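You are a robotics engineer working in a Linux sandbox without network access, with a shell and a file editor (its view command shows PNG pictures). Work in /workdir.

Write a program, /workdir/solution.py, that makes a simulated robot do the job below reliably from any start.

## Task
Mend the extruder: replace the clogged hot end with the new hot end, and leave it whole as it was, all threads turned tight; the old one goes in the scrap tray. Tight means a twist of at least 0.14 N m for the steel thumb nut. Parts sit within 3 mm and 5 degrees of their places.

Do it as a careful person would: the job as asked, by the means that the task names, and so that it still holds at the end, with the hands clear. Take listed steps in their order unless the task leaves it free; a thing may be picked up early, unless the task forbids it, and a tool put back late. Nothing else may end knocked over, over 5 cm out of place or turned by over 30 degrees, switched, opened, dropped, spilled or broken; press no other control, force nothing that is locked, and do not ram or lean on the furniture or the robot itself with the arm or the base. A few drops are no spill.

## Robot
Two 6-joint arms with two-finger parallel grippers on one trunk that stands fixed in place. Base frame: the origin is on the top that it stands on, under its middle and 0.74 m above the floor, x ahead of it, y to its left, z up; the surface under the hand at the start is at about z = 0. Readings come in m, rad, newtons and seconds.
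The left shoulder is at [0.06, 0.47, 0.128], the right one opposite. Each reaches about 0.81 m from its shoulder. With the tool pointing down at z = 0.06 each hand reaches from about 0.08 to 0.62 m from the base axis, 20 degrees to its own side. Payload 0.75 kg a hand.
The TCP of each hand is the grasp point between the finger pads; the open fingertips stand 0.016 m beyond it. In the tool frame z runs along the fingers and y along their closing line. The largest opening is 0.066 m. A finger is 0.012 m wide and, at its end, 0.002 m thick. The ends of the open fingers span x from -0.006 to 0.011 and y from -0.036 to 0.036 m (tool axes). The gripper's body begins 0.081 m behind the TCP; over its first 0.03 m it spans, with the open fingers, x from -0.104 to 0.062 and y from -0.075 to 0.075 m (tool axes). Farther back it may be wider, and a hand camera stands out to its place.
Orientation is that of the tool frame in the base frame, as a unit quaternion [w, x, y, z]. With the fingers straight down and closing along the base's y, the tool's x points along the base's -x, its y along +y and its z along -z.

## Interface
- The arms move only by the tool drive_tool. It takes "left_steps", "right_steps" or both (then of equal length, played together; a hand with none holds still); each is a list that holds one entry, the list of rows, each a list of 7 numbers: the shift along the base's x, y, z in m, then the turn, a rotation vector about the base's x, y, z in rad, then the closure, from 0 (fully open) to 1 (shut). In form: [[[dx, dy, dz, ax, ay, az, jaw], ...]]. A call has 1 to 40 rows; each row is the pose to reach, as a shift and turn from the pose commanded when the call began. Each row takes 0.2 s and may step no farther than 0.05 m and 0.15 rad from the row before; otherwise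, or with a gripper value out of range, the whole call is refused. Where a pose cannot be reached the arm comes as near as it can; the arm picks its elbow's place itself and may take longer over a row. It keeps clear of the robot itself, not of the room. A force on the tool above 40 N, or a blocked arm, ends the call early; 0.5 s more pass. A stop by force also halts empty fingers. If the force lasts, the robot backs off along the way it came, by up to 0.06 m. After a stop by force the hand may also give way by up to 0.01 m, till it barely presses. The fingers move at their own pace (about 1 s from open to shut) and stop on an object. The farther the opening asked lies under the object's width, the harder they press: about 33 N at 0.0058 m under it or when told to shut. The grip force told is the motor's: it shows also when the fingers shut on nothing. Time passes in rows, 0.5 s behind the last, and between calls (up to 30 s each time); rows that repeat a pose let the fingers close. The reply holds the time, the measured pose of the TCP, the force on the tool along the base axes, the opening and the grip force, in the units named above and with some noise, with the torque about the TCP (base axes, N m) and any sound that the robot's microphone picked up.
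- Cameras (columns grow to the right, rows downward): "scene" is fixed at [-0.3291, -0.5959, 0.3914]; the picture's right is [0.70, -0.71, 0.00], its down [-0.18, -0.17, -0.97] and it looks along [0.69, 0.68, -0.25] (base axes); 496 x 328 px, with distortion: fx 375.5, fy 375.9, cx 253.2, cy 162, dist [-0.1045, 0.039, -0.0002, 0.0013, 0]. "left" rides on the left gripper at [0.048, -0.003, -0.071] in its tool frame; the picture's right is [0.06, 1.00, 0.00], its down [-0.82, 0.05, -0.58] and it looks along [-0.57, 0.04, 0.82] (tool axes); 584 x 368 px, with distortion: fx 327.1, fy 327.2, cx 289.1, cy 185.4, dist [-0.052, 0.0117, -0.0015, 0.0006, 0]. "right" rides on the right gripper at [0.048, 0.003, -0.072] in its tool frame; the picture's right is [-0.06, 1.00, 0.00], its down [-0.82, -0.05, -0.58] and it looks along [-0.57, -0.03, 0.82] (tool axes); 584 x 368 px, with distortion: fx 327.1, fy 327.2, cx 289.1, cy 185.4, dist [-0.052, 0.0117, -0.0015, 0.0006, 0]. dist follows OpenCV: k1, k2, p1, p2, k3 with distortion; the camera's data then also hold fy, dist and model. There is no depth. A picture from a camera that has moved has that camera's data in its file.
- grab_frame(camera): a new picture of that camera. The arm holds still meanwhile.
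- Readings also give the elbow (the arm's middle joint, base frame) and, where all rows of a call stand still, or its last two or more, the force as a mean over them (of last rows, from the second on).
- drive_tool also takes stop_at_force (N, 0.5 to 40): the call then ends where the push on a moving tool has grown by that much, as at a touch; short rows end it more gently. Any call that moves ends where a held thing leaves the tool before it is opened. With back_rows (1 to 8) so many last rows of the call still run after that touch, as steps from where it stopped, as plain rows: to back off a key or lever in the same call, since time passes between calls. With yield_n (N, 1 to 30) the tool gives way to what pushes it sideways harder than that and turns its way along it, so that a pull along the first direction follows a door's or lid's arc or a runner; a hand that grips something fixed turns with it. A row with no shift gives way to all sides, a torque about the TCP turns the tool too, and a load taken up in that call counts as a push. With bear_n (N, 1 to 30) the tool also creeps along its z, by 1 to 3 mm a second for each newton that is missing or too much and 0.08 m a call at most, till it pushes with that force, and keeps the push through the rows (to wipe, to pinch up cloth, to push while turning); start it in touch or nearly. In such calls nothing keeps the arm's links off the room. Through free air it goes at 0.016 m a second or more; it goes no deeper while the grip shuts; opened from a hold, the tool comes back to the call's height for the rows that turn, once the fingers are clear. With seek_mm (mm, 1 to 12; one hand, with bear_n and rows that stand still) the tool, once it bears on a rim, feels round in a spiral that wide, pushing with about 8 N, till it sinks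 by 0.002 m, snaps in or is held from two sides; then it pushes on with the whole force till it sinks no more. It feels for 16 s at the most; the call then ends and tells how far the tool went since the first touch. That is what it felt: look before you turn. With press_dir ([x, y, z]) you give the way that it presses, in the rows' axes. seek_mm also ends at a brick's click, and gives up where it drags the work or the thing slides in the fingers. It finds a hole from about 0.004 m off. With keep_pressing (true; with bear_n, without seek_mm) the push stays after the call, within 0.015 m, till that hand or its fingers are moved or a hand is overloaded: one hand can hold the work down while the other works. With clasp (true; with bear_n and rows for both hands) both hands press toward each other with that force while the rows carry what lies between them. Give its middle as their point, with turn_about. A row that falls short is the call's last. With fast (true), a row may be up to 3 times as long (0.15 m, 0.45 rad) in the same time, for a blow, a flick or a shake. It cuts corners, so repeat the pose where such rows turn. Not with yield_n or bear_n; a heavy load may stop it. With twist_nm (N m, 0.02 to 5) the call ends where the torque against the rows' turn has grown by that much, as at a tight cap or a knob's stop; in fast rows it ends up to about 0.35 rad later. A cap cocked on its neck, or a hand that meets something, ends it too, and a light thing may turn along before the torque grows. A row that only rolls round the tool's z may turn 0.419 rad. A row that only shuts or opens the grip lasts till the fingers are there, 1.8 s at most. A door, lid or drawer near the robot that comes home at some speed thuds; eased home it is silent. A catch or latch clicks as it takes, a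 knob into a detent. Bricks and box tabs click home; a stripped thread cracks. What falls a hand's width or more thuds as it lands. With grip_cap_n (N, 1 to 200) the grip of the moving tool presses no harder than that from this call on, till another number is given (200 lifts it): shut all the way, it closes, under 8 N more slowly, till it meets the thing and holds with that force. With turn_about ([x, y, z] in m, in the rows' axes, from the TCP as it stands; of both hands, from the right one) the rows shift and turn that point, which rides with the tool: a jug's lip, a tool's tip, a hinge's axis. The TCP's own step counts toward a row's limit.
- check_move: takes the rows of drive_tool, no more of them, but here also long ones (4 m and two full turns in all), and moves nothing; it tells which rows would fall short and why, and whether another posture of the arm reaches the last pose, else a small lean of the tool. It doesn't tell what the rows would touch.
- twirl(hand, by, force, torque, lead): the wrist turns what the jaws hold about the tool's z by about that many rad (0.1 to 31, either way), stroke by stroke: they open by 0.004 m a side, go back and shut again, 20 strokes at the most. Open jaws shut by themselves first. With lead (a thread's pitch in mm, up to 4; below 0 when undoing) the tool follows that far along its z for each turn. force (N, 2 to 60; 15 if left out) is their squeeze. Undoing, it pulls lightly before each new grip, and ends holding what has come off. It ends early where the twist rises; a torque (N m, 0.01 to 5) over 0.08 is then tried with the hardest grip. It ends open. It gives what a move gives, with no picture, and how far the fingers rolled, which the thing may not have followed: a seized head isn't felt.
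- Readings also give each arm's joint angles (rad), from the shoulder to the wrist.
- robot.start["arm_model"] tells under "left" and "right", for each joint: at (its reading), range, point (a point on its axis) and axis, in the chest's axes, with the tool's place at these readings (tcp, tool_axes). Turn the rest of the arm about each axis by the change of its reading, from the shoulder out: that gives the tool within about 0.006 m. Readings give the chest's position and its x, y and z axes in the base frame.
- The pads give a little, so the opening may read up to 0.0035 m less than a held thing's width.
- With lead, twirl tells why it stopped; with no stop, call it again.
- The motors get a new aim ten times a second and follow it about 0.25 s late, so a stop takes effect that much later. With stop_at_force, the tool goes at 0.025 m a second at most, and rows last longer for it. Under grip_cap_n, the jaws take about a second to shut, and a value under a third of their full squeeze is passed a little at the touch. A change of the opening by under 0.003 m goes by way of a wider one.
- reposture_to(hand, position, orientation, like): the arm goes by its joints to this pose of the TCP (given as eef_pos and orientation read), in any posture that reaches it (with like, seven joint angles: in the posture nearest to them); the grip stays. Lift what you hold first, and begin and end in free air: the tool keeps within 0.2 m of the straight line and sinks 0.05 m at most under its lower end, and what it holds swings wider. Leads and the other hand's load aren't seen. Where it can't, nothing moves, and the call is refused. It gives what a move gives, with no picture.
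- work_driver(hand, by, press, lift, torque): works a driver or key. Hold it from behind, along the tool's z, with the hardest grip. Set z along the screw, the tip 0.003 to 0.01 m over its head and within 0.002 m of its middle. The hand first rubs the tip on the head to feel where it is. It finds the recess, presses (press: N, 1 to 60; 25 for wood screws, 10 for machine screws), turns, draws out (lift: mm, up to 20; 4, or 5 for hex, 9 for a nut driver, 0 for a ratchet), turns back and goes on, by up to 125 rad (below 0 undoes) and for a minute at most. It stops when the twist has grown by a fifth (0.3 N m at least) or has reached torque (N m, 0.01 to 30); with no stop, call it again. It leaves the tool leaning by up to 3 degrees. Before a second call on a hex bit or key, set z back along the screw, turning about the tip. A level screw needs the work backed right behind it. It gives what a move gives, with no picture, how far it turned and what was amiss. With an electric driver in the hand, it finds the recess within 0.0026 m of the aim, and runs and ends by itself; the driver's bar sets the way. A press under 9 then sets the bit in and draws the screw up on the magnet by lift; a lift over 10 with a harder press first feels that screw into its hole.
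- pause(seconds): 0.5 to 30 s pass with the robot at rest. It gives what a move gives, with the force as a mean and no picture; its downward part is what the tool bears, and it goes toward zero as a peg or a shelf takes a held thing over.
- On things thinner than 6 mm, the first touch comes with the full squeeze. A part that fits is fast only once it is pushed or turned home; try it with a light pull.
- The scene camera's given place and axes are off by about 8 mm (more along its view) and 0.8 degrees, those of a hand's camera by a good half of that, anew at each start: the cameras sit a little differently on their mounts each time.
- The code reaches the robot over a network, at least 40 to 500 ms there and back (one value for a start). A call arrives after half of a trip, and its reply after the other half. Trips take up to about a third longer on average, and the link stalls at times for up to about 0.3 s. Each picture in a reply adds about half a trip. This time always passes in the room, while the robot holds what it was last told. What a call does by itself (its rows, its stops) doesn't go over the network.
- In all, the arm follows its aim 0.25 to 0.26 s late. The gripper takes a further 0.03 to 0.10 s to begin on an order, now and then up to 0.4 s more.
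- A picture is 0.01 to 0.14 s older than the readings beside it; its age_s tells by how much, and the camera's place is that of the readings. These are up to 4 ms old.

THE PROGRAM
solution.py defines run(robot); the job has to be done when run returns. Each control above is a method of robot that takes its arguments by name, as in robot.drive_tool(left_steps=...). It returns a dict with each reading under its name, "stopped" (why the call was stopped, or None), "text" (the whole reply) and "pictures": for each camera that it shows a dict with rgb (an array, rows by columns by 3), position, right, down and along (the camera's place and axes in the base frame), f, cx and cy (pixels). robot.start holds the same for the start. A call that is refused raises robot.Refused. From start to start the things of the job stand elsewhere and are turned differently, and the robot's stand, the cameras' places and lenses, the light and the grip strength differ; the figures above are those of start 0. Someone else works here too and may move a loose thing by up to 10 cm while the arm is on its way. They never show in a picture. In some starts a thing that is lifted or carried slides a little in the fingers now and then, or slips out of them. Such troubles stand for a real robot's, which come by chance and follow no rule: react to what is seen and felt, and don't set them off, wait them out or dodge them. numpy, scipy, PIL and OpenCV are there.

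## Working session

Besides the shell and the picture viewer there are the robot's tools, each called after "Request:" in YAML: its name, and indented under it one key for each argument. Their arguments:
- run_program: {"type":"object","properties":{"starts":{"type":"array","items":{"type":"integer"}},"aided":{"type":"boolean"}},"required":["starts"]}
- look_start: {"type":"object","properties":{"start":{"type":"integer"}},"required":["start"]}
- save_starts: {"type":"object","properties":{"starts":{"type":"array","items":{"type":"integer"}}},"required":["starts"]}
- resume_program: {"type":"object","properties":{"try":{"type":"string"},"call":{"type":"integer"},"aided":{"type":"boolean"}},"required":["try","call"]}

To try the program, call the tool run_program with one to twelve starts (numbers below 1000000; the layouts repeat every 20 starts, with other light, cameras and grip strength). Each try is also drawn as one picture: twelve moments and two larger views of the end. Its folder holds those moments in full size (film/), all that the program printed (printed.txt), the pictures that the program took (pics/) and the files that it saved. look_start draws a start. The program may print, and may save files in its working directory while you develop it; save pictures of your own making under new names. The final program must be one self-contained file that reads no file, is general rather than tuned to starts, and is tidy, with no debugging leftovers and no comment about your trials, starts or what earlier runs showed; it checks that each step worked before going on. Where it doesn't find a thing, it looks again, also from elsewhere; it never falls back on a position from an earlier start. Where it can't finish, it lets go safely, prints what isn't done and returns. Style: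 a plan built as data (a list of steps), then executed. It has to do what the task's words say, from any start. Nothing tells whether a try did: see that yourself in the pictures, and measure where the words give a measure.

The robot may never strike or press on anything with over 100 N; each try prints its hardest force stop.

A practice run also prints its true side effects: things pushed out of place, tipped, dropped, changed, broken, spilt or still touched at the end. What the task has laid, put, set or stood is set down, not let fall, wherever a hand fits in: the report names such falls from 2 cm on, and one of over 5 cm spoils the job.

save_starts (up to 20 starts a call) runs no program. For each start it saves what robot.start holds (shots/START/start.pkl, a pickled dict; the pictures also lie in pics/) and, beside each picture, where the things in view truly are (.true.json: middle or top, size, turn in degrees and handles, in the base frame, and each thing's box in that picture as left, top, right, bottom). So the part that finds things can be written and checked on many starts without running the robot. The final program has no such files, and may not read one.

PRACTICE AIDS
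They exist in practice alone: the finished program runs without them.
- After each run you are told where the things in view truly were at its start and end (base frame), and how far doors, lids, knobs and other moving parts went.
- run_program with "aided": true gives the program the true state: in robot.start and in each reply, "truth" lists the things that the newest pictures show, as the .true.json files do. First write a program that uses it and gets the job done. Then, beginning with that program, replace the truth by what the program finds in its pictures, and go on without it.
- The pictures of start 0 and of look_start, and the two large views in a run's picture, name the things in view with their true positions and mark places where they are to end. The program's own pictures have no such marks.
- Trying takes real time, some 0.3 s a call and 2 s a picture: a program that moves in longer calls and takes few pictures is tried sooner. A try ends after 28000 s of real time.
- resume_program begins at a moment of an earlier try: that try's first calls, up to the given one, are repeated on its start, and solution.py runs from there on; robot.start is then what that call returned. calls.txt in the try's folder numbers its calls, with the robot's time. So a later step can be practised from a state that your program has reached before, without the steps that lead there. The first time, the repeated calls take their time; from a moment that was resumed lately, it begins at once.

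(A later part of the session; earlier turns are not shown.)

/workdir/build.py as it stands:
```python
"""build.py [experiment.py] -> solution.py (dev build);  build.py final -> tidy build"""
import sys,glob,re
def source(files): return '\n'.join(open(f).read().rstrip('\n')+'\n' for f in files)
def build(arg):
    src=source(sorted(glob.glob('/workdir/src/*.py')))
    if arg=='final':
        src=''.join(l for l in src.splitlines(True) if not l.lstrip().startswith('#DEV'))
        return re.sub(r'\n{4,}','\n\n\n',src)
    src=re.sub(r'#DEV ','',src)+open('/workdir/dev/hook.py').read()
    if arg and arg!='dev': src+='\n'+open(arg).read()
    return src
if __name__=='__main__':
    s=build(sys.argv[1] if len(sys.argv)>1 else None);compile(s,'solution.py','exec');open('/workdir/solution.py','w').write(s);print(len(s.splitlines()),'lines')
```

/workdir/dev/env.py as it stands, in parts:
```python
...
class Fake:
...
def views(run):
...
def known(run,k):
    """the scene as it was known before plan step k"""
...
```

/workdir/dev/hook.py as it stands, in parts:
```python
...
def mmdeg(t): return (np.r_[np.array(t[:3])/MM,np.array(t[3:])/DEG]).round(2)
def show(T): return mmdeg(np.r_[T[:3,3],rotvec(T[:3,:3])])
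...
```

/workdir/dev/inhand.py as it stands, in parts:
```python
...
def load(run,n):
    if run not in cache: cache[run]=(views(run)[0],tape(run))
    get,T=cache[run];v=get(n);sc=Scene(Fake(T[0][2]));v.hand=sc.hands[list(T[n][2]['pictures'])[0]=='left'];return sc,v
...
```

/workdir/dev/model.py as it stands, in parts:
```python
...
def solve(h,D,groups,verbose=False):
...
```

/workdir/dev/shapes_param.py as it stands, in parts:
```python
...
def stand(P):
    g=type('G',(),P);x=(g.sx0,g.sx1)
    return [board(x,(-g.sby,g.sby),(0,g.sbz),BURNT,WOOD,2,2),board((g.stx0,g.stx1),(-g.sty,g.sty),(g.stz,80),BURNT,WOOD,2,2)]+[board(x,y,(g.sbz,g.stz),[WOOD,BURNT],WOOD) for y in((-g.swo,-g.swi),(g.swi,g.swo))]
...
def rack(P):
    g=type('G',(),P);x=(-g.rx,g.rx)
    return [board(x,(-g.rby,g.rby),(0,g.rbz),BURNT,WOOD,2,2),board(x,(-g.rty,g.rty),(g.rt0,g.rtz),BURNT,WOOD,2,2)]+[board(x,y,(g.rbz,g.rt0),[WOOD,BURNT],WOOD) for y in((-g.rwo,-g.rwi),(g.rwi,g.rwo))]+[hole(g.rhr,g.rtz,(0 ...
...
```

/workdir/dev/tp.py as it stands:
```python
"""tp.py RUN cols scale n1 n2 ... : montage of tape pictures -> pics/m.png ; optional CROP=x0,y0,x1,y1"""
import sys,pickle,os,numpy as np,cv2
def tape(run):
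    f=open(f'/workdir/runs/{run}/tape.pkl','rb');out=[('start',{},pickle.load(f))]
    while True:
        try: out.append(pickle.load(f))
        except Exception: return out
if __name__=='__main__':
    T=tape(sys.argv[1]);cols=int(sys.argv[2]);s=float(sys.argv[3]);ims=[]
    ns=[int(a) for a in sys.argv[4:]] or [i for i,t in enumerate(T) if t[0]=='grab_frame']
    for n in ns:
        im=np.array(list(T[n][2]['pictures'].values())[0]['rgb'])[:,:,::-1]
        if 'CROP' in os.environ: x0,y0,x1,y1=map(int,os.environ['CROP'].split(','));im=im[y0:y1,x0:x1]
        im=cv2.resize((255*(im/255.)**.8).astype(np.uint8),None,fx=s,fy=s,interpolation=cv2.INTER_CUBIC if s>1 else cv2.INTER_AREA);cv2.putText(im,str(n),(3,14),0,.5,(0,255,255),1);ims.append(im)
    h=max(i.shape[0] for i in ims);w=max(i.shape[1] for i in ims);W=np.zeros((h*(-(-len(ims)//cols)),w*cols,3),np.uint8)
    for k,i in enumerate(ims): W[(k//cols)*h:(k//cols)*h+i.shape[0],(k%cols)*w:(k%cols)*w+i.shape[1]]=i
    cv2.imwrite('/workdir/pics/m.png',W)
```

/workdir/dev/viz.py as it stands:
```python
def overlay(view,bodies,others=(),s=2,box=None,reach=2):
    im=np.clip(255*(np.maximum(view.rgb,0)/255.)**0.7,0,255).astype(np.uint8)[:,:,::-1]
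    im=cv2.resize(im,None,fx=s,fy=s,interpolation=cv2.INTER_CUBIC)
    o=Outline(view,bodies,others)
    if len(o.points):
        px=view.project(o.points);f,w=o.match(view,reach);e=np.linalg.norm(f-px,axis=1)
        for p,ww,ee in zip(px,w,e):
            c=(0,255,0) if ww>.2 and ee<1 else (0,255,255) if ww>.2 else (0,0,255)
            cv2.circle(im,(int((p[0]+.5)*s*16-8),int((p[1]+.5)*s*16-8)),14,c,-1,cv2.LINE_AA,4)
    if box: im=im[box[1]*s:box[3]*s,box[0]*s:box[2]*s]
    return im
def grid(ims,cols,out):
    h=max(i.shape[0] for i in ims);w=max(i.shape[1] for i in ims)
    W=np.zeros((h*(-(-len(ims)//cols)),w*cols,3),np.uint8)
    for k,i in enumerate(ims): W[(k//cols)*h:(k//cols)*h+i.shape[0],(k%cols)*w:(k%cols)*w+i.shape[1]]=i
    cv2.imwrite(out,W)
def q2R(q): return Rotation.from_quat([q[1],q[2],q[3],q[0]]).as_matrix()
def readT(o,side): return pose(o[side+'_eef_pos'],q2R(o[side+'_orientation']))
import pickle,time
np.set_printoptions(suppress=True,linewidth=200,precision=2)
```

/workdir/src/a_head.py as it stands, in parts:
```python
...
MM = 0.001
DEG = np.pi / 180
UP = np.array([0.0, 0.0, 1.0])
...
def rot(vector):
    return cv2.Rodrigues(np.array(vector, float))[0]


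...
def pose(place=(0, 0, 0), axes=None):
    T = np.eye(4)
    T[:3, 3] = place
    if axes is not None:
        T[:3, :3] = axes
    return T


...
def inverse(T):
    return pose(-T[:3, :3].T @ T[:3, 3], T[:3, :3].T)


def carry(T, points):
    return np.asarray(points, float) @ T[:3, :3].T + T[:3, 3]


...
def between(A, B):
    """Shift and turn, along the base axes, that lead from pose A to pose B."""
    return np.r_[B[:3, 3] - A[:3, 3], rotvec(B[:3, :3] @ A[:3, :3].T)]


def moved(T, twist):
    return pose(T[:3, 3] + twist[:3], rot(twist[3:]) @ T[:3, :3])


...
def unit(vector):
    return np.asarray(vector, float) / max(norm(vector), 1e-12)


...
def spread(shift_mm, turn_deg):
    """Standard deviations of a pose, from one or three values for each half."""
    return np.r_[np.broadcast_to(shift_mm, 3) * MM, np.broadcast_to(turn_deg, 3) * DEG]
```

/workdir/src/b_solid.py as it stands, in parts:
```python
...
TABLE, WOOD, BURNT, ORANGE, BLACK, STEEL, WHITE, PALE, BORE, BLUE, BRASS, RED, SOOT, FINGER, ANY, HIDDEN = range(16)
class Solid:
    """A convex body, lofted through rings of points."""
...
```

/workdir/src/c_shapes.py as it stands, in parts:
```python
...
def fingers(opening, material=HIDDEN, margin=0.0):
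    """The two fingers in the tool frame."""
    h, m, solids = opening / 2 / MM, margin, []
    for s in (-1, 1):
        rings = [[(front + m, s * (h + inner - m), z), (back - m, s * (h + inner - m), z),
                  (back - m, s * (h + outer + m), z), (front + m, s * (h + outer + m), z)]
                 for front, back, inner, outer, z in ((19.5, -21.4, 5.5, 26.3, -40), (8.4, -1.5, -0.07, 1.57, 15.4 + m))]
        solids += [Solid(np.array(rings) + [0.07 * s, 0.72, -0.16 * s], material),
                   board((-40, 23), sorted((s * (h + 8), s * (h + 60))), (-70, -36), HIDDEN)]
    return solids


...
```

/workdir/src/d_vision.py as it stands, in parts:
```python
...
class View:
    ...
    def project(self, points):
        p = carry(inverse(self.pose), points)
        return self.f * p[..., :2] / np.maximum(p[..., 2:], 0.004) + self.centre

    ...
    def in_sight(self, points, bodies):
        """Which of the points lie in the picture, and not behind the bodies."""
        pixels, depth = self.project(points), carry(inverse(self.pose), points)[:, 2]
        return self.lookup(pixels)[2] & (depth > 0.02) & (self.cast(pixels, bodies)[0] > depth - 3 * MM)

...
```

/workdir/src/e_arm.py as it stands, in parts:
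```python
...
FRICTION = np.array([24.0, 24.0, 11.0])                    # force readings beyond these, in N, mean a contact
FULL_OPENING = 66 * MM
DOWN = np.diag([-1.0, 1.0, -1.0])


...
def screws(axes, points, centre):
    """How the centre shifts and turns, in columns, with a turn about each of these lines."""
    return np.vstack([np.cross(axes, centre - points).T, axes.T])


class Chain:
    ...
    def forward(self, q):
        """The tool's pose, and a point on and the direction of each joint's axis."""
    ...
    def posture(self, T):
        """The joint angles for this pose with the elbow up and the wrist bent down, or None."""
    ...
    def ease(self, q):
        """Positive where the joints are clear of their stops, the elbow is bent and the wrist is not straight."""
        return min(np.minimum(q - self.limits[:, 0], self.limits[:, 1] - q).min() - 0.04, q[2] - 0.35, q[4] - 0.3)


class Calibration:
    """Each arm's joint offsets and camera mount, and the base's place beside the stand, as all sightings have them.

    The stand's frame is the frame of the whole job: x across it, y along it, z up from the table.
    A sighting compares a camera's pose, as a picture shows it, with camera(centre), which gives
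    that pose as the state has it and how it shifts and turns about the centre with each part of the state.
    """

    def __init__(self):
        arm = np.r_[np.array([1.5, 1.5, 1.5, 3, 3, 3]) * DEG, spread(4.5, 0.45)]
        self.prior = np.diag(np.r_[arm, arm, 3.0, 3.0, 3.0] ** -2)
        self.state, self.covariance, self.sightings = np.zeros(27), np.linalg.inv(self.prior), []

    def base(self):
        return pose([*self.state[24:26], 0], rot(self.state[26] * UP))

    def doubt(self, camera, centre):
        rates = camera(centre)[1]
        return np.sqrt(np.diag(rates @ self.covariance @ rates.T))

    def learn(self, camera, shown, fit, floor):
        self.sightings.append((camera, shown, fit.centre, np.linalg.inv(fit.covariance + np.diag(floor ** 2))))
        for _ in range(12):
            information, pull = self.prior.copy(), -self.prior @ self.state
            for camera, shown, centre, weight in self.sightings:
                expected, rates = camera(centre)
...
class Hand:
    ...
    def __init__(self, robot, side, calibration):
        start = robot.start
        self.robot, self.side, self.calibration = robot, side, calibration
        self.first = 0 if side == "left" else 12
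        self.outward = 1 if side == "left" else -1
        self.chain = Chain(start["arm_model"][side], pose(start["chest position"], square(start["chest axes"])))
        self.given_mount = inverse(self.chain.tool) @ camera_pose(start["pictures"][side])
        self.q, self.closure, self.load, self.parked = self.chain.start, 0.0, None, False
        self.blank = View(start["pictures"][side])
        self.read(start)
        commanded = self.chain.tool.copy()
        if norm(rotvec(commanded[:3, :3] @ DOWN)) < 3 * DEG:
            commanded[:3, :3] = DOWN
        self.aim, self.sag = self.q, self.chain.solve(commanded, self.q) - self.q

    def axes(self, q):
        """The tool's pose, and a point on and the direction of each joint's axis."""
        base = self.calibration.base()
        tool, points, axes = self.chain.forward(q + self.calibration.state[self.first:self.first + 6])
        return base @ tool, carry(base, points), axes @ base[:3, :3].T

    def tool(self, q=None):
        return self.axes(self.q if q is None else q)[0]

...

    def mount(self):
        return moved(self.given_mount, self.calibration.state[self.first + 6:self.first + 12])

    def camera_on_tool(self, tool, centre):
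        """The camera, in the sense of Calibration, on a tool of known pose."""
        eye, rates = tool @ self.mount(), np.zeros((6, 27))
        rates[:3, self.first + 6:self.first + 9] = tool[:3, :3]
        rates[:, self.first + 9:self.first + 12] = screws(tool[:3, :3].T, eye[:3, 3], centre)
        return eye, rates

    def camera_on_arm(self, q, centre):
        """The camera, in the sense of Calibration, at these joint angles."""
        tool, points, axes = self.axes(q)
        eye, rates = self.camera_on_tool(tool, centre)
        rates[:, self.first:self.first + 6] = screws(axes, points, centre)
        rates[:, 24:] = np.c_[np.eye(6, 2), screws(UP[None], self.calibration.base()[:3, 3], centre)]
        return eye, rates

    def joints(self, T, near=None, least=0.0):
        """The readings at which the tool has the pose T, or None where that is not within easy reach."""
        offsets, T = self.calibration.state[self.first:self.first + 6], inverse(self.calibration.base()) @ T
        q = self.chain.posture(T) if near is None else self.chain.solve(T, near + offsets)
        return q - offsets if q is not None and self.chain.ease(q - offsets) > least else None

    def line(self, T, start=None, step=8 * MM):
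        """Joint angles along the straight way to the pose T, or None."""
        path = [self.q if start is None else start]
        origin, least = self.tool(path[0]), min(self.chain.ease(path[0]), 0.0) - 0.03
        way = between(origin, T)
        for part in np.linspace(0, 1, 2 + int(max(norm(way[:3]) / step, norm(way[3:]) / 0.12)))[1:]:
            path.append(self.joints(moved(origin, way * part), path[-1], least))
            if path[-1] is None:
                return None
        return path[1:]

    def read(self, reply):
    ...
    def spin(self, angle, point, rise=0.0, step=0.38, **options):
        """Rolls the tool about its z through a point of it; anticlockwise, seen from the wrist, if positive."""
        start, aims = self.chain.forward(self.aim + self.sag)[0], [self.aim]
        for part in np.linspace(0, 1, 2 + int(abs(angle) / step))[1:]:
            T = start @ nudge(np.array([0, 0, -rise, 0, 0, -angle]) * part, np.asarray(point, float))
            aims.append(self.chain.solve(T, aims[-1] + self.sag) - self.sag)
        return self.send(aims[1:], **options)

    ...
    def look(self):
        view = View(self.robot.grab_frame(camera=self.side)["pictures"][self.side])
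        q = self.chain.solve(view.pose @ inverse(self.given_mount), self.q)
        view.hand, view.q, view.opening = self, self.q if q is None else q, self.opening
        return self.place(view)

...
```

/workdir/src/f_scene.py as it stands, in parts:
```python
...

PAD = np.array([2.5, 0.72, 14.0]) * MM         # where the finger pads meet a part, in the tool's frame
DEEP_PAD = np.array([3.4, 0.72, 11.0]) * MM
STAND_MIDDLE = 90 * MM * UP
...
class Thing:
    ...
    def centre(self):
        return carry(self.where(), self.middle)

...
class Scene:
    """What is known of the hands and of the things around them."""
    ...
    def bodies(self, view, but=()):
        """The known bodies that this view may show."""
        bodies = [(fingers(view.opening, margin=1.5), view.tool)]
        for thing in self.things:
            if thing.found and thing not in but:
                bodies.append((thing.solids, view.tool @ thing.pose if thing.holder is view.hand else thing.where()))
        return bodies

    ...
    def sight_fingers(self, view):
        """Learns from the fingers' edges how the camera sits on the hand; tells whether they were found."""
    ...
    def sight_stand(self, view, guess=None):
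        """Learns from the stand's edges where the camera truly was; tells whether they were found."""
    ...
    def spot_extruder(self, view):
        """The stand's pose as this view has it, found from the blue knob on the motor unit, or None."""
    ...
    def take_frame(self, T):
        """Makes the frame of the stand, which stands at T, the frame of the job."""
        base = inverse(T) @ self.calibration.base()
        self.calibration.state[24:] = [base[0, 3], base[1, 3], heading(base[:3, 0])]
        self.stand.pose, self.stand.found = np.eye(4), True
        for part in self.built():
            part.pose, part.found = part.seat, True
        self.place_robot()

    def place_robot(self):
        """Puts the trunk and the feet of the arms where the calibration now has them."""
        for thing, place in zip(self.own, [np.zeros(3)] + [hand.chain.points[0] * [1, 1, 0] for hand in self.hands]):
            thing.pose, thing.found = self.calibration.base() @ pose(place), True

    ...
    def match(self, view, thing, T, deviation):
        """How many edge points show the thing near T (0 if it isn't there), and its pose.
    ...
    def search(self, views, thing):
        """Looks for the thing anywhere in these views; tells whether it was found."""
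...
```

View /workdir/pics/m.png

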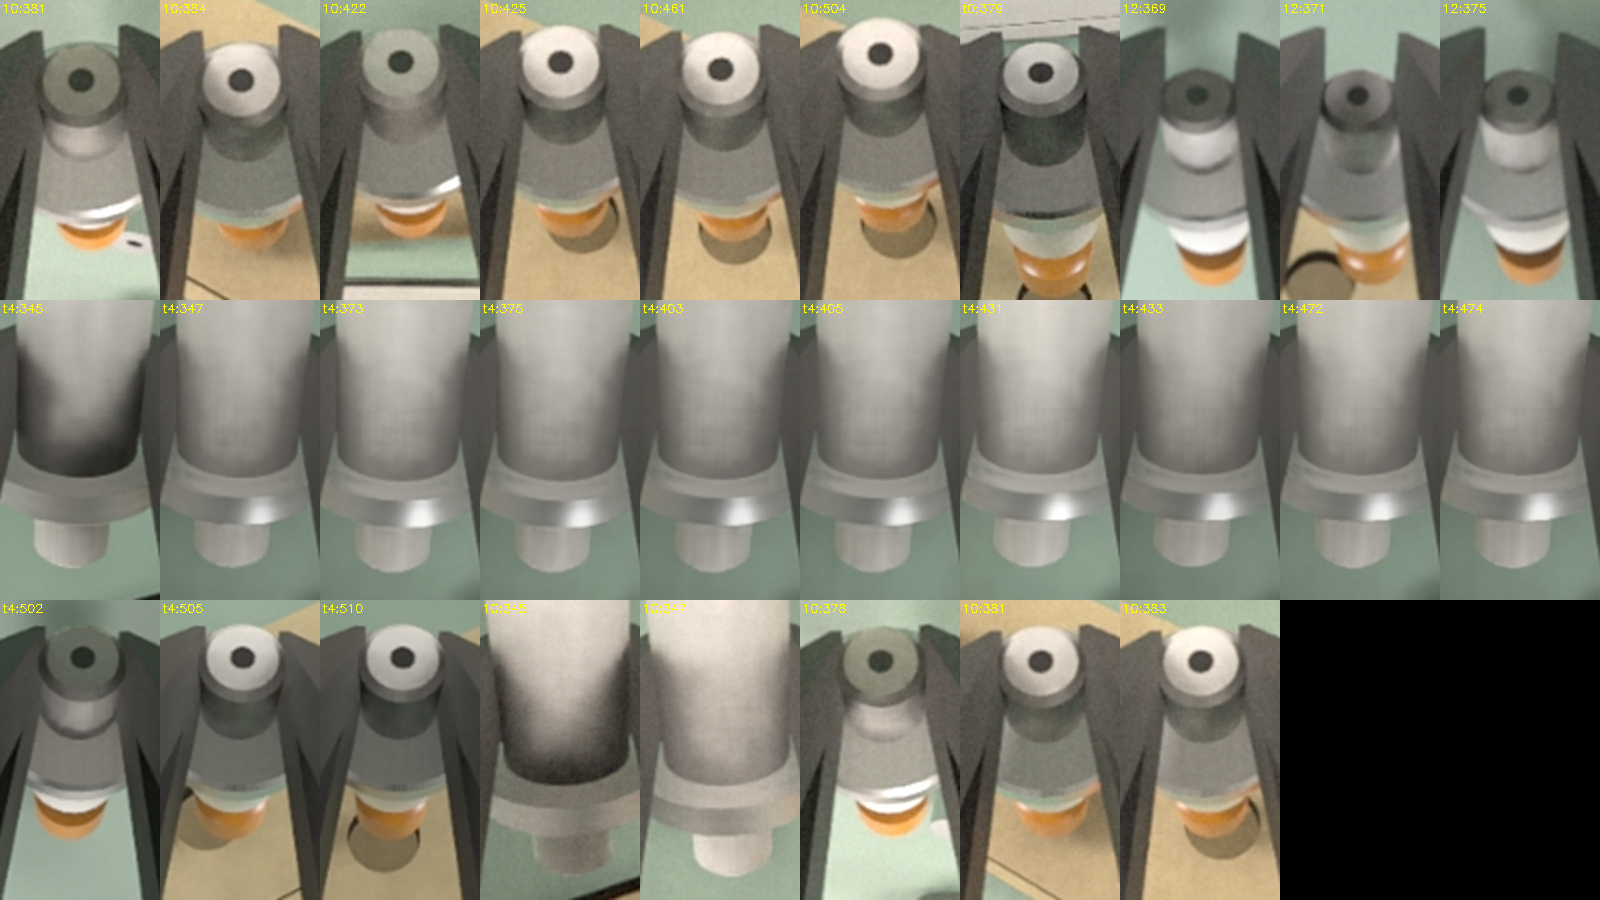

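```bash
cd /workdir && ls runs/018_start12/pics | head -8; cat > dev/t.py <<'E'
exec(open('/workdir/dev/env.py').read())
ims=[]
for run,n,k in [('018_start12',352,9),('018_start12',354,9),('018_start12',388,9),('018_start4',479,9),('018_start10',355,9)]:
    get,ns=views(run);n=min(ns,key=lambda m:abs(m-n));v=get(n);sc=known(run,k);v.hand=sc.hands[list(sc.tape[n][2]['pictures'])[0]=='left'];p=sc.parts['new hot end']
    p.found=False;print(run,n,sc.search([v],p))
    for i in range(2): c,p.pose=sc.match(v,p,p.pose,spread([4,4,2],[2.5,2.5,4]))
    c=v.project(p.centre()).astype(int);ims.append(overlay(v,[(p.solids,p.pose)],[(fingers(v.opening,margin=1.5),v.tool)],s=4,box=(c[0]-45,c[1]-85,c[0]+45,c[1]+65)))
    print(show(inverse(v.tool)@p.pose),show(p.pose))
grid(ims,5,'pics/m.png')
E
OMP_NUM_THREADS=1 python dev/t.py | cut -c1-170
```

```text
000_left.json
000_left.png
000_right.json
000_right.png
000_scene.json
000_scene.png
004_right.json
004_right.png
guess new hot end 352 0.56 [-105.44  -36.78   13.96  -73.85  -56.67  -84.21]
match new hot end 352 [-1.04 -3.65  0.49 -0.54  0.36 -5.44] sd [0.25 0.86 0.72 1.19 2.65 0.58] share 0.50 64 alike 0.70
018_start12 352 True
match new hot end 352 [-0.08 -0.09  0.05 -0.22  0.18 -0.14] sd [0.21 0.81 0.68 1.02 2.24 0.48] share 0.52 67 alike 0.69
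match new hot end 352 [-0.   -0.01 -0.01  0.01  0.08  0.  ] sd [0.22 0.81 0.68 1.02 2.24 0.5 ] share 0.52 69 alike 0.70
[-11.37   5.2   55.17  14.62 111.95   9.35] [-104.67  -41.09   14.17  -78.48  -53.97  -87.69]
guess new hot end 354 0.57 [-106.    -36.85   13.96  -73.85  -56.67  -84.21]
match new hot end 354 [-0.62 -3.32  0.8  -0.59  0.37 -5.44] sd [0.26 0.91 0.79 1.22 2.68 0.59] share 0.47 55 alike 0.71
018_start12 354 True
match new hot end 354 [-0.03 -0.06 -0.02 -0.09  0.04 -0.1 ] sd [0.24 0.86 0.74 1.07 2.25 0.52] share 0.49 59 alike 0.71
match new hot end 354 [-0.   -0.02 -0.   -0.03  0.01 -0.  ] sd [0.24 0.86 0.74 1.07 2.25 0.52] share 0.48 58 alike 0.70
[ -8.98  -2.79  60.88  14.93 113.84  10.19] [-104.79  -40.81   14.46  -78.3   -54.06  -87.84]
guess new hot end 388 0.65 [110.39  77.67  13.96 -53.39 -69.58 -60.88]
match new hot end 388 [-2.55  5.64  0.88 -0.97 -0.08 -6.39] sd [0.22 0.77 0.59 0.6  2.7  0.49] share 0.62 77 alike 0.84
018_start12 388 True
match new hot end 388 [-0.04  0.14  0.12  0.03 -0.02 -0.04] sd [0.22 0.73 0.56 0.55 2.31 0.48] share 0.62 77 alike 0.84
match new hot end 388 [-0.    0.02  0.02  0.01 -0.03  0.  ] sd [0.22 0.72 0.55 0.55 2.31 0.48] share 0.60 74 alike 0.84
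[ -5.02  -0.03  62.76  -0.01 122.95   0.05] [110.    83.98  14.65 -58.51 -67.91 -65.55]
guess new hot end 483 0.69 [-128.52   60.96   13.96  -83.7   -48.33  -95.45]
match new hot end 483 [-2.89 -4.87  0.18 -0.41  0.21 -0.21] sd [0.17 0.25 0.7  1.71 2.61 0.47] share 0.69 80 alike 0.92
018_start4 483 True
match new hot end 483 [-0.09 -0.15  0.25  0.09 -0.01 -0.  ] sd [0.14 0.2  0.66 1.52 2.19 0.42] share 0.68 77 alike 0.90
match new hot end 483 [ 0.12  0.19 -0.27 -0.27  0.11  0.  ] sd [0.17 0.26 0.68 1.46 2.18 0.4 ] share 0.66 76 alike 0.90
[  -8.66    2.08   55.65  134.47   -0.37 -117.68] [-131.31   56.12   13.89  -84.47  -48.6   -95.22]
guess new hot end 356 0.72 [ -66.96 -217.27   13.96   83.7   -48.33   95.45]
match new hot end 356 [-2.27  3.84 -1.   -0.67 -0.51  0.53] sd [0.16 0.18 0.57 1.69 2.58 0.55] share 0.83 95 alike 0.90
018_start10 356 True
match new hot end 356 [ 0.03 -0.03 -0.15 -0.14 -0.18  0.  ] sd [0.15 0.17 0.52 1.45 2.16 0.49] share 0.82 97 alike 0.90
match new hot end 356 [ 0.02  0.   -0.02  0.01 -0.05 -0.03] sd [0.15 0.17 0.53 1.45 2.16 0.5 ] share 0.84 100 alike 0.90
[  -8.91   -1.8    57.44 -135.89   -0.32  116.02] [ -69.07 -213.33   13.16   82.95  -47.67   96.61]
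```

View /workdir/pics/m.png

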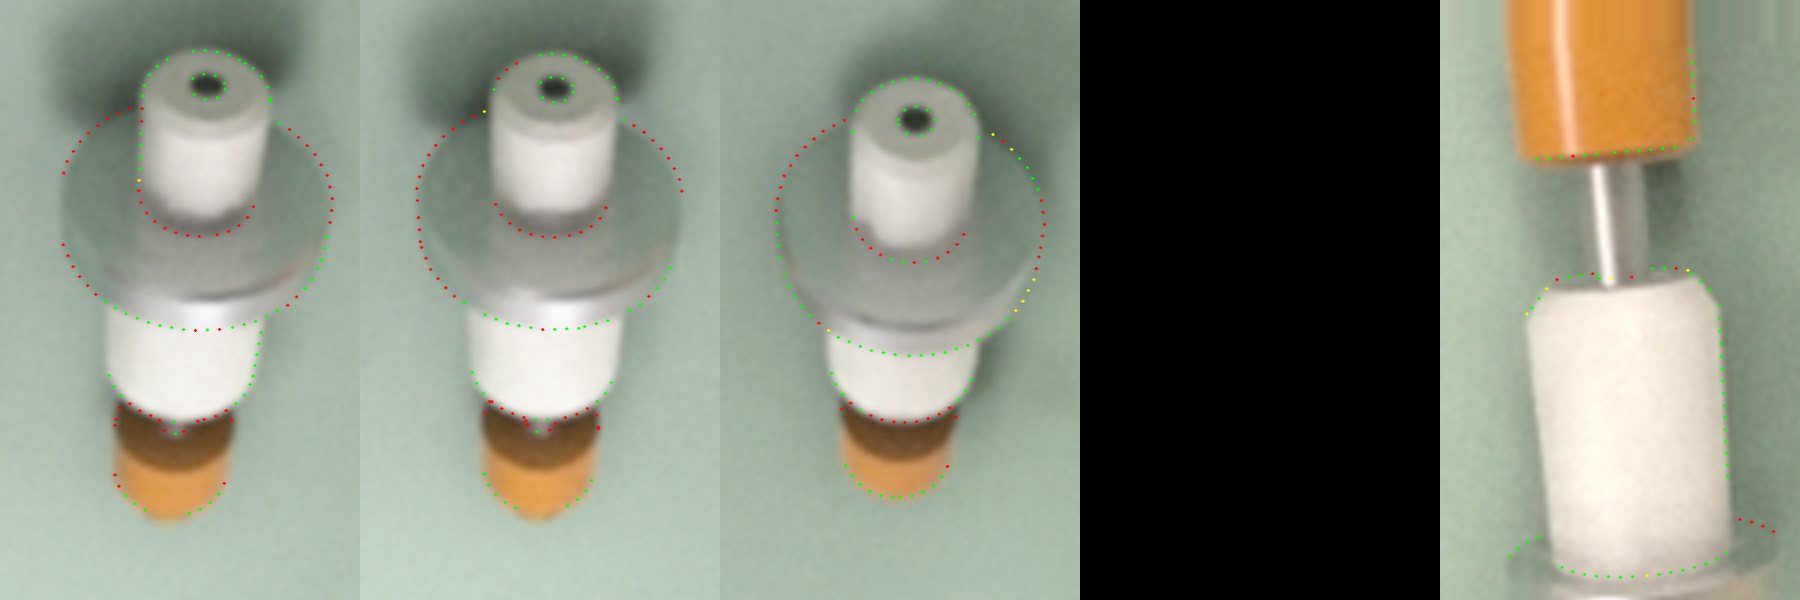

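```bash
cd /workdir && cat > dev/e1.py <<'E'
import sys;sys.path.insert(0,'dev');from ed import *
between('e_arm','class Calibration:','    def doubt(','''class Calibration:
    """How each arm, its camera and its fingers differ from the readings, and where the base is beside the stand.

    The stand's frame is the frame of the whole job: x across it, y along it, z up from the table.
    A sighting compares a camera's pose, as a picture shows it, with camera(centre), which gives
    that pose as the state has it and how it shifts and turns about the centre with each part of the state.
    """

    def __init__(self):
        arm = np.r_[np.array([1.5, 1.5, 1.5, 3, 3, 3]) * DEG, spread(4.5, 0.45), np.full(3, 0.8 * MM)]
        self.prior = np.diag(np.r_[arm, arm, 3.0, 3.0, 3.0] ** -2)
        self.state, self.covariance, self.sightings = np.zeros(len(self.prior)), np.linalg.inv(self.prior), []

    def base(self):
        x, y, yaw = self.state[-3:]
        return pose([x, y, 0], rot(yaw * UP))

''')
sub('e_arm','''        self.first = 0 if side == "left" else 12
''','''        own = np.arange(15) + 15 * (side == "right")
        self.of_joints, self.of_mount, self.of_fingers = own[:6], own[6:12], own[12:]    # its share of the calibration
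''')
between('e_arm','    def axes(self, q):','    def tool(self','''    def finger_offset(self):
        return self.calibration.state[self.of_fingers] - [0, self.outward * MIDLINE, 0]

    def axes(self, q):
        """The tool's pose, and a point on and the direction of each joint's axis."""
        base = self.calibration.base()
        tool, points, axes = self.chain.forward(q + self.calibration.state[self.of_joints])
        return base @ tool @ pose(self.finger_offset()), carry(base, points), axes @ base[:3, :3].T

''')
between('e_arm','    def mount(self):','    def line(self','''    def mount(self):
        return moved(self.given_mount, self.calibration.state[self.of_mount])

    def camera_on_tool(self, tool, centre):
        """The camera, in the sense of Calibration, on a tool of known pose."""
        eye, rates = tool @ self.mount(), np.zeros((6, len(self.calibration.state)))
        rates[:3, self.of_mount[:3]] = tool[:3, :3]
        rates[:, self.of_mount[3:]] = screws(tool[:3, :3].T, eye[:3, 3], centre)
        return eye, rates

    def camera_on_arm(self, q, centre):
        """The camera, in the sense of Calibration, at these joint angles."""
        tool, points, axes = self.axes(q)
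        eye, rates = self.camera_on_tool(tool, centre)
        rates[:3, self.of_fingers] = tool[:3, :3]
        rates[:, self.of_joints] = screws(axes, points, centre)
        rates[:, -3:] = np.c_[np.eye(6, 2), screws(UP[None], self.calibration.base()[:3, 3], centre)]
        return eye, rates

    def joints(self, T, near=None, least=0.0):
        """The readings at which the tool has the pose T, or None where that is not within easy reach."""
        offsets = self.calibration.state[self.of_joints]
        T = inverse(self.calibration.base()) @ T @ pose(-self.finger_offset())
        q = self.chain.posture(T) if near is None else self.chain.solve(T, near + offsets)
        return q - offsets if q is not None and self.chain.ease(q - offsets) > least else None

''')
sub('e_arm','* part, np.asarray(point, float))','* part, point + self.finger_offset())')
sub('e_arm','FULL_OPENING = 66 * MM\n','FULL_OPENING = 66 * MM\nMIDLINE = 0.72 * MM                                        # the fingers meet this far to one side of the TCP\n')
sub('f_scene','PAD = np.array([2.5, 0.72, 14.0]) * MM         #','PAD = np.array([2.5, 0.0, 14.0]) * MM          #')
sub('f_scene','DEEP_PAD = np.array([3.4, 0.72, 11.0])','DEEP_PAD = np.array([3.4, 0.0, 11.0])')
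sub('f_scene','self.calibration.state[24:] =','self.calibration.state[-3:] =')
sub('c_shapes','Solid(np.array(rings) + [0.07 * s, 0.72, -0.16 * s], material)','Solid(rings, material)')
E
python dev/e1.py && grep -n "first\b" src/*.py | grep -v "for first\|aims\[first" | head; cat > dev/recal.py <<'E'
exec(open('/workdir/dev/env.py').read())
def view_at(sc,n):
    T=sc.tape;side=list(T[n][2]['pictures'])[0];h=sc.hands[side=='left']
    h.read(next(T[m][2] for m in range(n,-1,-1) if side+'_gripper_width' in T[m][2]))
    class R:
        def grab_frame(s,camera): return T[n][2]
    h.robot=R();v=h.look();v.n=n;return v
def recal(run,quiet=True):
    """calibrates anew from the pictures of the first three steps"""
    global note
    keep=note
    if quiet: note=lambda *a:None
    T=tape(run);sc=Scene(Fake(T[0][2]));sc.tape=T;end=pickle.load(open(f'/workdir/runs/{run}/known03.pkl','rb'))['n'];seen=set()
    for n in range(1,end+1):
        if T[n][0]!='grab_frame': continue
        v=view_at(sc,n);sc.sight_fingers(v)
        if v.hand.side not in seen:
            P=sc.spot_extruder(v)
            if P is None: continue
            if not seen: sc.take_frame(P)
            sc.sight_stand(v,P);seen.add(v.hand.side)
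        else: sc.sight_stand(v)
    sc.place_robot();note=keep
    return sc
if __name__=='__main__':
    for run in sys.argv[1:]:
        sc=recal(run,False);C=sc.calibration;print(run,C.state[-3:]*1000)
        for h in sc.hands: print(h.side,C.state[h.of_joints]/DEG,mmdeg(C.state[h.of_mount]),h.finger_offset()/MM,np.sqrt(np.diag(C.covariance))[h.of_fingers]/MM)
E
OMP_NUM_THREADS=1 python dev/recal.py 018_start12 | cut -c1-150;  OMP_NUM_THREADS=1 python dev/recal.py 018_start4 018_start10 015_start0 | grep "^0\|^left\|^right"
```

```text
src/d_vision.py:13:    """The columns and rows of each patch in the mask, the largest first."""
src/d_vision.py:84:                first = d < depth[near]
src/d_vision.py:85:                depth[near[first]], material[near[first]] = d[first], m[first]
src/f_scene.py:208:        """Patches of the table, the nearest first, that neither were seen bare nor have a known thing on them."""
src/g_way.py:4:BACK = pose([0, 0, -45 * MM])                  # from a grip to where the hand looks at the part first
src/g_way.py:132:    """Of the first of these poses that the held part can be brought to, the one that suits best."""
src/g_way.py:147:    """Poses for the part on the bare table, out of the way of the other work; the handiest come first."""
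src/g_way.py:181:    """The hands and poses from which these points are best seen, the best first."""
src/i_steps.py:99:    """Ends with the part in a grip that suits one of these poses; if need be, it is first moved to a free spot."""
fingers right [ 4.52 -1.2  -4.    0.23  0.35  0.1 ] 0.93 298
  knob [0.25 0.04 0.14] 8.5 0.0 [ 3.01 -0.54 -0.73 -1.26  0.39 -4.47] 0.85 240
stand right [ 0.12  0.05 -0.16 -0.03  0.04 -0.03] sd [0.42 0.24 0.66 0.22 0.3  0.23] 0.85 239
fingers right [ 0.04  0.01 -0.02  0.02  0.04  0.08] 0.96 305
stand right [-4.6   8.32  0.2   0.72  0.82  0.02] sd [0.16 0.16 0.35 0.19 0.19 0.12] 0.8 447
fingers right [ 0.02 -0.01 -0.01 -0.02  0.01  0.05] 0.97 311
stand right [-0.35 -0.05  0.18  0.01 -0.01 -0.04] sd [0.11 0.1  0.23 0.14 0.15 0.09] 0.81 522
fingers right [ 0.    0.01 -0.   -0.02  0.04  0.04] 0.87 276
stand right [-0.64  0.09  0.28  0.06  0.02 -0.1 ] sd [0.09 0.21 0.27 0.2  0.15 0.13] 0.84 369
fingers right [ 0.01  0.01 -0.01 -0.04  0.02  0.04] 0.97 308
stand right [-0.56 -0.95 -0.89  0.21  0.01 -0.04] sd [0.08 0.12 0.23 0.17 0.12 0.1 ] 0.68 442
fingers right [-0.01 -0.02  0.01 -0.03  0.05  0.01] 0.94 300
stand right [-0.33 -0.05 -0.07 -0.02  0.12 -0.02] sd [0.08 0.07 0.18 0.16 0.14 0.1 ] 0.81 352
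fingers right [-0.01 -0.02  0.02 -0.01  0.05  0.02] 0.91 291
stand right [-0.23  0.03  0.27 -0.16  0.32 -0.09] sd [0.1  0.06 0.13 0.1  0.16 0.1 ] 0.79 582
fingers right [ 0.02 -0.01 -0.02  0.01 -0.01  0.04] 0.96 306
stand right [-0.41 -0.08 -0.19 -0.05  0.06 -0.1 ] sd [0.11 0.17 0.2  0.17 0.15 0.13] 0.75 304
fingers right [ 0.   -0.   -0.01  0.    0.01 -0.01] 0.86 275
stand right [-0.09  0.45  0.19 -0.03  0.19  0.03] sd [0.05 0.06 0.13 0.09 0.09 0.04] 0.81 629
fingers left [-1.23 -3.32 -2.97  0.04  0.23 -0.22] 0.97 325
  knob [-0.01  0.01  0.14] 8.2 0.0 [ 2.74  3.37 -0.15  3.43 -1.02  0.19] 0.75 406
stand left [ 0.02  0.01 -0.03  0.02 -0.    0.  ] sd [0.16 0.12 0.4  0.2  0.2  0.13] 0.75 405
fingers left [-0.01  0.   -0.02 -0.05  0.05 -0.06] 0.97 325
stand left [-0.21  0.19  0.01  0.01  0.07  0.04] sd [0.1  0.09 0.26 0.15 0.15 0.09] 0.81 530
fingers left [ 0.    0.03  0.04 -0.01  0.03 -0.02] 0.99 332
stand left [ 0.86 -0.37 -0.89  0.08 -0.13  0.16] sd [0.14 0.12 0.29 0.16 0.17 0.11] 0.76 494
fingers left [-0.01 -0.    0.   -0.    0.11 -0.06] 0.9 301
stand left [ 0.27 -1.08  0.87  0.05 -0.14  0.11] sd [0.11 0.27 0.31 0.27 0.18 0.16] 0.67 290
fingers left [-0.02  0.02 -0.01  0.05  0.17 -0.02] 0.96 321
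stand left [0.18 0.21 0.15 0.22 0.02 0.02] sd [0.06 0.19 0.32 0.22 0.13 0.08] 0.79 392
fingers left [-0.01  0.01 -0.03  0.13  0.09 -0.02] 0.95 318
stand left [ 0.19 -0.38  0.14  0.18 -0.24  0.09] sd [0.1  0.15 0.28 0.19 0.14 0.13] 0.59 388
fingers left [-0.02  0.    0.03 -0.02  0.13 -0.01] 0.97 327
stand left [-0.03  0.21 -0.06  0.03 -0.05 -0.  ] sd [0.07 0.08 0.22 0.17 0.16 0.09] 0.82 341
fingers left [-0.02  0.01 -0.02 -0.07  0.04 -0.11] 0.96 321
stand left [ 0.14  0.33 -0.41  0.34  0.05  0.31] sd [0.11 0.07 0.14 0.1  0.18 0.11] 0.8 582
fingers left [ 0.01 -0.04 -0.01 -0.15 -0.05  0.01] 0.97 325
stand left [-0.29 -0.24  0.11 -0.12 -0.07 -0.02] sd [0.09 0.06 0.21 0.11 0.14 0.08] 0.78 423
fingers left [-0.02  0.05  0.07  0.    0.12 -0.09] 0.97 327
stand left [ 0.58  0.21  0.11  0.24 -0.28  0.2 ] sd [0.14 0.21 0.24 0.18 0.19 0.17] 0.64 269
fingers left [-0.   -0.   -0.04 -0.1   0.04 -0.01] 0.84 280
stand left [-0.22  0.06  0.4   0.13 -0.09  0.1 ] sd [0.06 0.08 0.15 0.11 0.11 0.06] 0.77 596
018_start12 [-260.4   -57.4     0.22]
right [-0.49  0.51 -0.28 -0.1  -1.64 -5.18] [ 4.99  1.51 -3.67  0.18 -0.34  0.11] [ 0.54  0.   -0.21] [0.19 0.19 0.36]
left [-0.75 -0.17 -0.08  1.91 -2.51  0.81] [-0.92  3.47 -2.72  0.18 -0.18 -0.2 ] [ 0.38 -1.43 -0.  ] [0.16 0.16 0.3 ]
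018_start4 [-245.15   -8.64    1.78]
right [ 0.52 -0.03  0.04 -1.91  1.35 -1.95] [-1.05 -2.11 -4.16 -0.24 -0.2  -0.05] [ 0.37  0.31 -0.15] [0.16 0.16 0.31]
left [-0.11 -0.09  0.05  0.61  0.81 -0.92] [-1.64  1.96 -0.9  -0.01  0.09  0.22] [ 1.01 -0.93  0.56] [0.15 0.16 0.3 ]
018_start10 [-253.04  -11.95   -2.18]
right [-0.86 -0.05  0.1   2.46 -0.62 -1.67] [ 0.44 -2.45  5.91 -0.29 -0.07  0.13] [-0.08  0.72  0.18] [0.15 0.15 0.29]
left [-0.28  0.32 -0.17 -0.77  0.16  0.21] [-6.62 -2.14  5.47  0.39  0.15 -0.47] [1.64 0.26 0.95] [0.16 0.16 0.29]
015_start0 [-303.66   90.67    0.15]
right [ 0.06  0.17 -0.29 -0.26 -0.55 -1.68] [-2.46 -0.72  3.2   0.29 -0.12  0.11] [-0.12 -0.18  0.19] [0.15 0.15 0.26]
left [ 0.6   0.32 -0.28 -0.82 -1.29 -1.06] [-2.52  0.19  3.74 -0.21 -0.18  0.21] [-1.06  0.02  0.7 ] [0.35 0.31 0.51]
```

```bash
cd /workdir && cat > dev/e1.py <<'E'
import sys;sys.path.insert(0,'dev');from ed import *
sub('e_arm','MIDLINE = 0.72 * MM                                        # the fingers meet this far to one side of the TCP\n','')
sub('e_arm',' - [0, self.outward * MIDLINE, 0]','')
sub('e_arm','np.full(3, 0.8 * MM)]','np.full(3, MM)]')
E
python dev/e1.py; cat > dev/t.py <<'E'
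exec(open('/workdir/dev/recal.py').read().split("if __name__")[0])
run='018_start12';sc=recal(run);p=sc.parts['new hot end'];sc.untouched=False
for n in (282,307): 
    for q in sc.parts.values(): q.found=False
    v=view_at(sc,n);sc.sight_stand(v)
k=known(run,9);sc.rack.pose,sc.rack.found=k.rack.pose,True
P0=k.parts['new hot end'].pose;print(show(P0))
for n in [m for m in range(43,355) if sc.tape[m][0]=='grab_frame']:
    v=view_at(sc,n)
    if v.in_sight(carry(P0,p.points[::20]),sc.bodies(v)).mean()>.5:
        keep=note;note=lambda *a:None;c,T=sc.match(v,p,P0,spread([4,4,2],[2.5,2.5,4]));c,T=sc.match(v,p,T,spread([4,4,2],[2.5,2.5,4]));note=keep
        print(n,v.hand.side,c,show(T)[:3],T[:3,2],'ray',unit(T[:3,3]-v.pose[:3,3]))
p.pose=T
v=view_at(sc,369);h=v.hand;h.read(sc.tape[364][2]);print('expected in hand',show(inverse(h.tool())@T),'nominal',show(inverse(p.grips[0].pose)),show(inverse(p.grips[1].pose)))
ims=[overlay(v,[(p.in_hand,v.tool@inverse(h.tool())@T),(fingers(v.opening,FINGER),v.tool)],[],s=4,box=(250,130,350,290))]
grid(ims,3,'pics/m.png')
E
OMP_NUM_THREADS=1 python dev/t.py | cut -c1-170; ls runs/018_start12/pics | grep -c true
```

```text
stand left [ 0.02  0.47 -0.26  0.14 -0.36  0.32] sd [0.08 0.14 0.1  0.14 0.11 0.13] 0.82 388
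stand left [-0.06  0.19  0.05  0.08 -0.38  0.22] sd [0.07 0.15 0.1  0.15 0.11 0.13] 0.82 372
[-107.98  -40.91   13.96  -76.88  -53.78  -88.11]
44 left 20 [-107.81  -40.11   13.88] [0.34 0.93 0.13] ray [ 0.2  -0.06 -0.98]
46 left 29 [-107.74  -40.38   13.71] [0.36 0.93 0.13] ray [ 0.21 -0.56 -0.8 ]
50 left 0 [-108.6   -40.67   13.76] [0.35 0.93 0.13] ray [-0.2  -0.75 -0.62]
54 left 21 [-107.8   -40.14   13.65] [0.36 0.93 0.12] ray [-0.1  -0.43 -0.9 ]
56 left 34 [-108.21  -40.36   13.51] [0.35 0.93 0.12] ray [-0.26 -0.57 -0.78]
60 right 38 [-109.37  -39.59   13.98] [0.34 0.93 0.14] ray [ 0.23  0.14 -0.96]
62 right 48 [-110.03  -40.04   13.72] [0.36 0.93 0.13] ray [ 0.21  0.61 -0.77]
66 right 0 [-108.23  -41.3    13.68] [0.34 0.93 0.13] ray [-0.19  0.78 -0.59]
70 right 20 [-109.47  -38.48   14.04] [0.36 0.93 0.12] ray [-0.1   0.51 -0.85]
72 right 32 [-111.06  -39.56   14.01] [0.35 0.93 0.12] ray [-0.26  0.62 -0.74]
77 left 23 [-107.93  -40.13   13.95] [0.36 0.92 0.13] ray [-0.57  0.17 -0.8 ]
125 left 66 [-107.87  -40.54   13.96] [0.36 0.93 0.13] ray [-0.45  0.25 -0.86]
139 left 44 [-108.    -40.68   13.81] [0.35 0.93 0.12] ray [-0.56 -0.24 -0.79]
210 left 23 [-108.36  -40.67   13.81] [0.35 0.93 0.13] ray [-0.56 -0.13 -0.82]
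229 left 0 [-108.12  -43.32   14.24] [0.34 0.93 0.14] ray [-0.61 -0.15 -0.78]
244 left 31 [-107.7   -40.24   13.35] [0.36 0.93 0.12] ray [-0.44 -0.34 -0.83]
265 left 41 [-108.1   -40.54   13.25] [0.35 0.93 0.12] ray [-0.45 -0.34 -0.83]
277 left 0 [-107.97  -41.17   13.92] [0.33 0.93 0.14] ray [-0.45 -0.8  -0.4 ]
282 left 0 [-109.21  -44.06   14.52] [0.34 0.93 0.14] ray [-0.1  -0.34 -0.93]
302 left 0 [-108.    -41.21   13.99] [0.33 0.93 0.14] ray [-0.44 -0.81 -0.39]
307 left 0 [-109.12  -43.77   14.53] [0.35 0.93 0.14] ray [-0.11 -0.33 -0.94]
335 left 0 [-108.53  -40.95   13.87] [0.34 0.93 0.14] ray [-0.25 -0.92 -0.31]
337 left 24 [-108.49  -40.92   13.57] [0.35 0.93 0.14] ray [-0.27 -0.94 -0.23]
348 left 21 [-108.52  -40.96   13.77] [0.34 0.93 0.14] ray [-0.26 -0.93 -0.26]
350 left 33 [-108.31  -40.41   13.32] [0.35 0.93 0.12] ray [-0.2  -0.8  -0.57]
352 left 68 [-107.42  -40.81   12.93] [0.35 0.93 0.12] ray [-0.04 -0.68 -0.73]
354 left 0 [-107.68  -40.8    13.1 ] [0.35 0.93 0.12] ray [-0.08 -0.66 -0.74]
expected in hand [ -8.57   0.58  16.88  14.58 114.71   9.1 ] nominal [ -9.29   0.    16.92   0.   115.     0.  ] [ -8.34   0.    18.62   0.   123.     0.  ]
0
```

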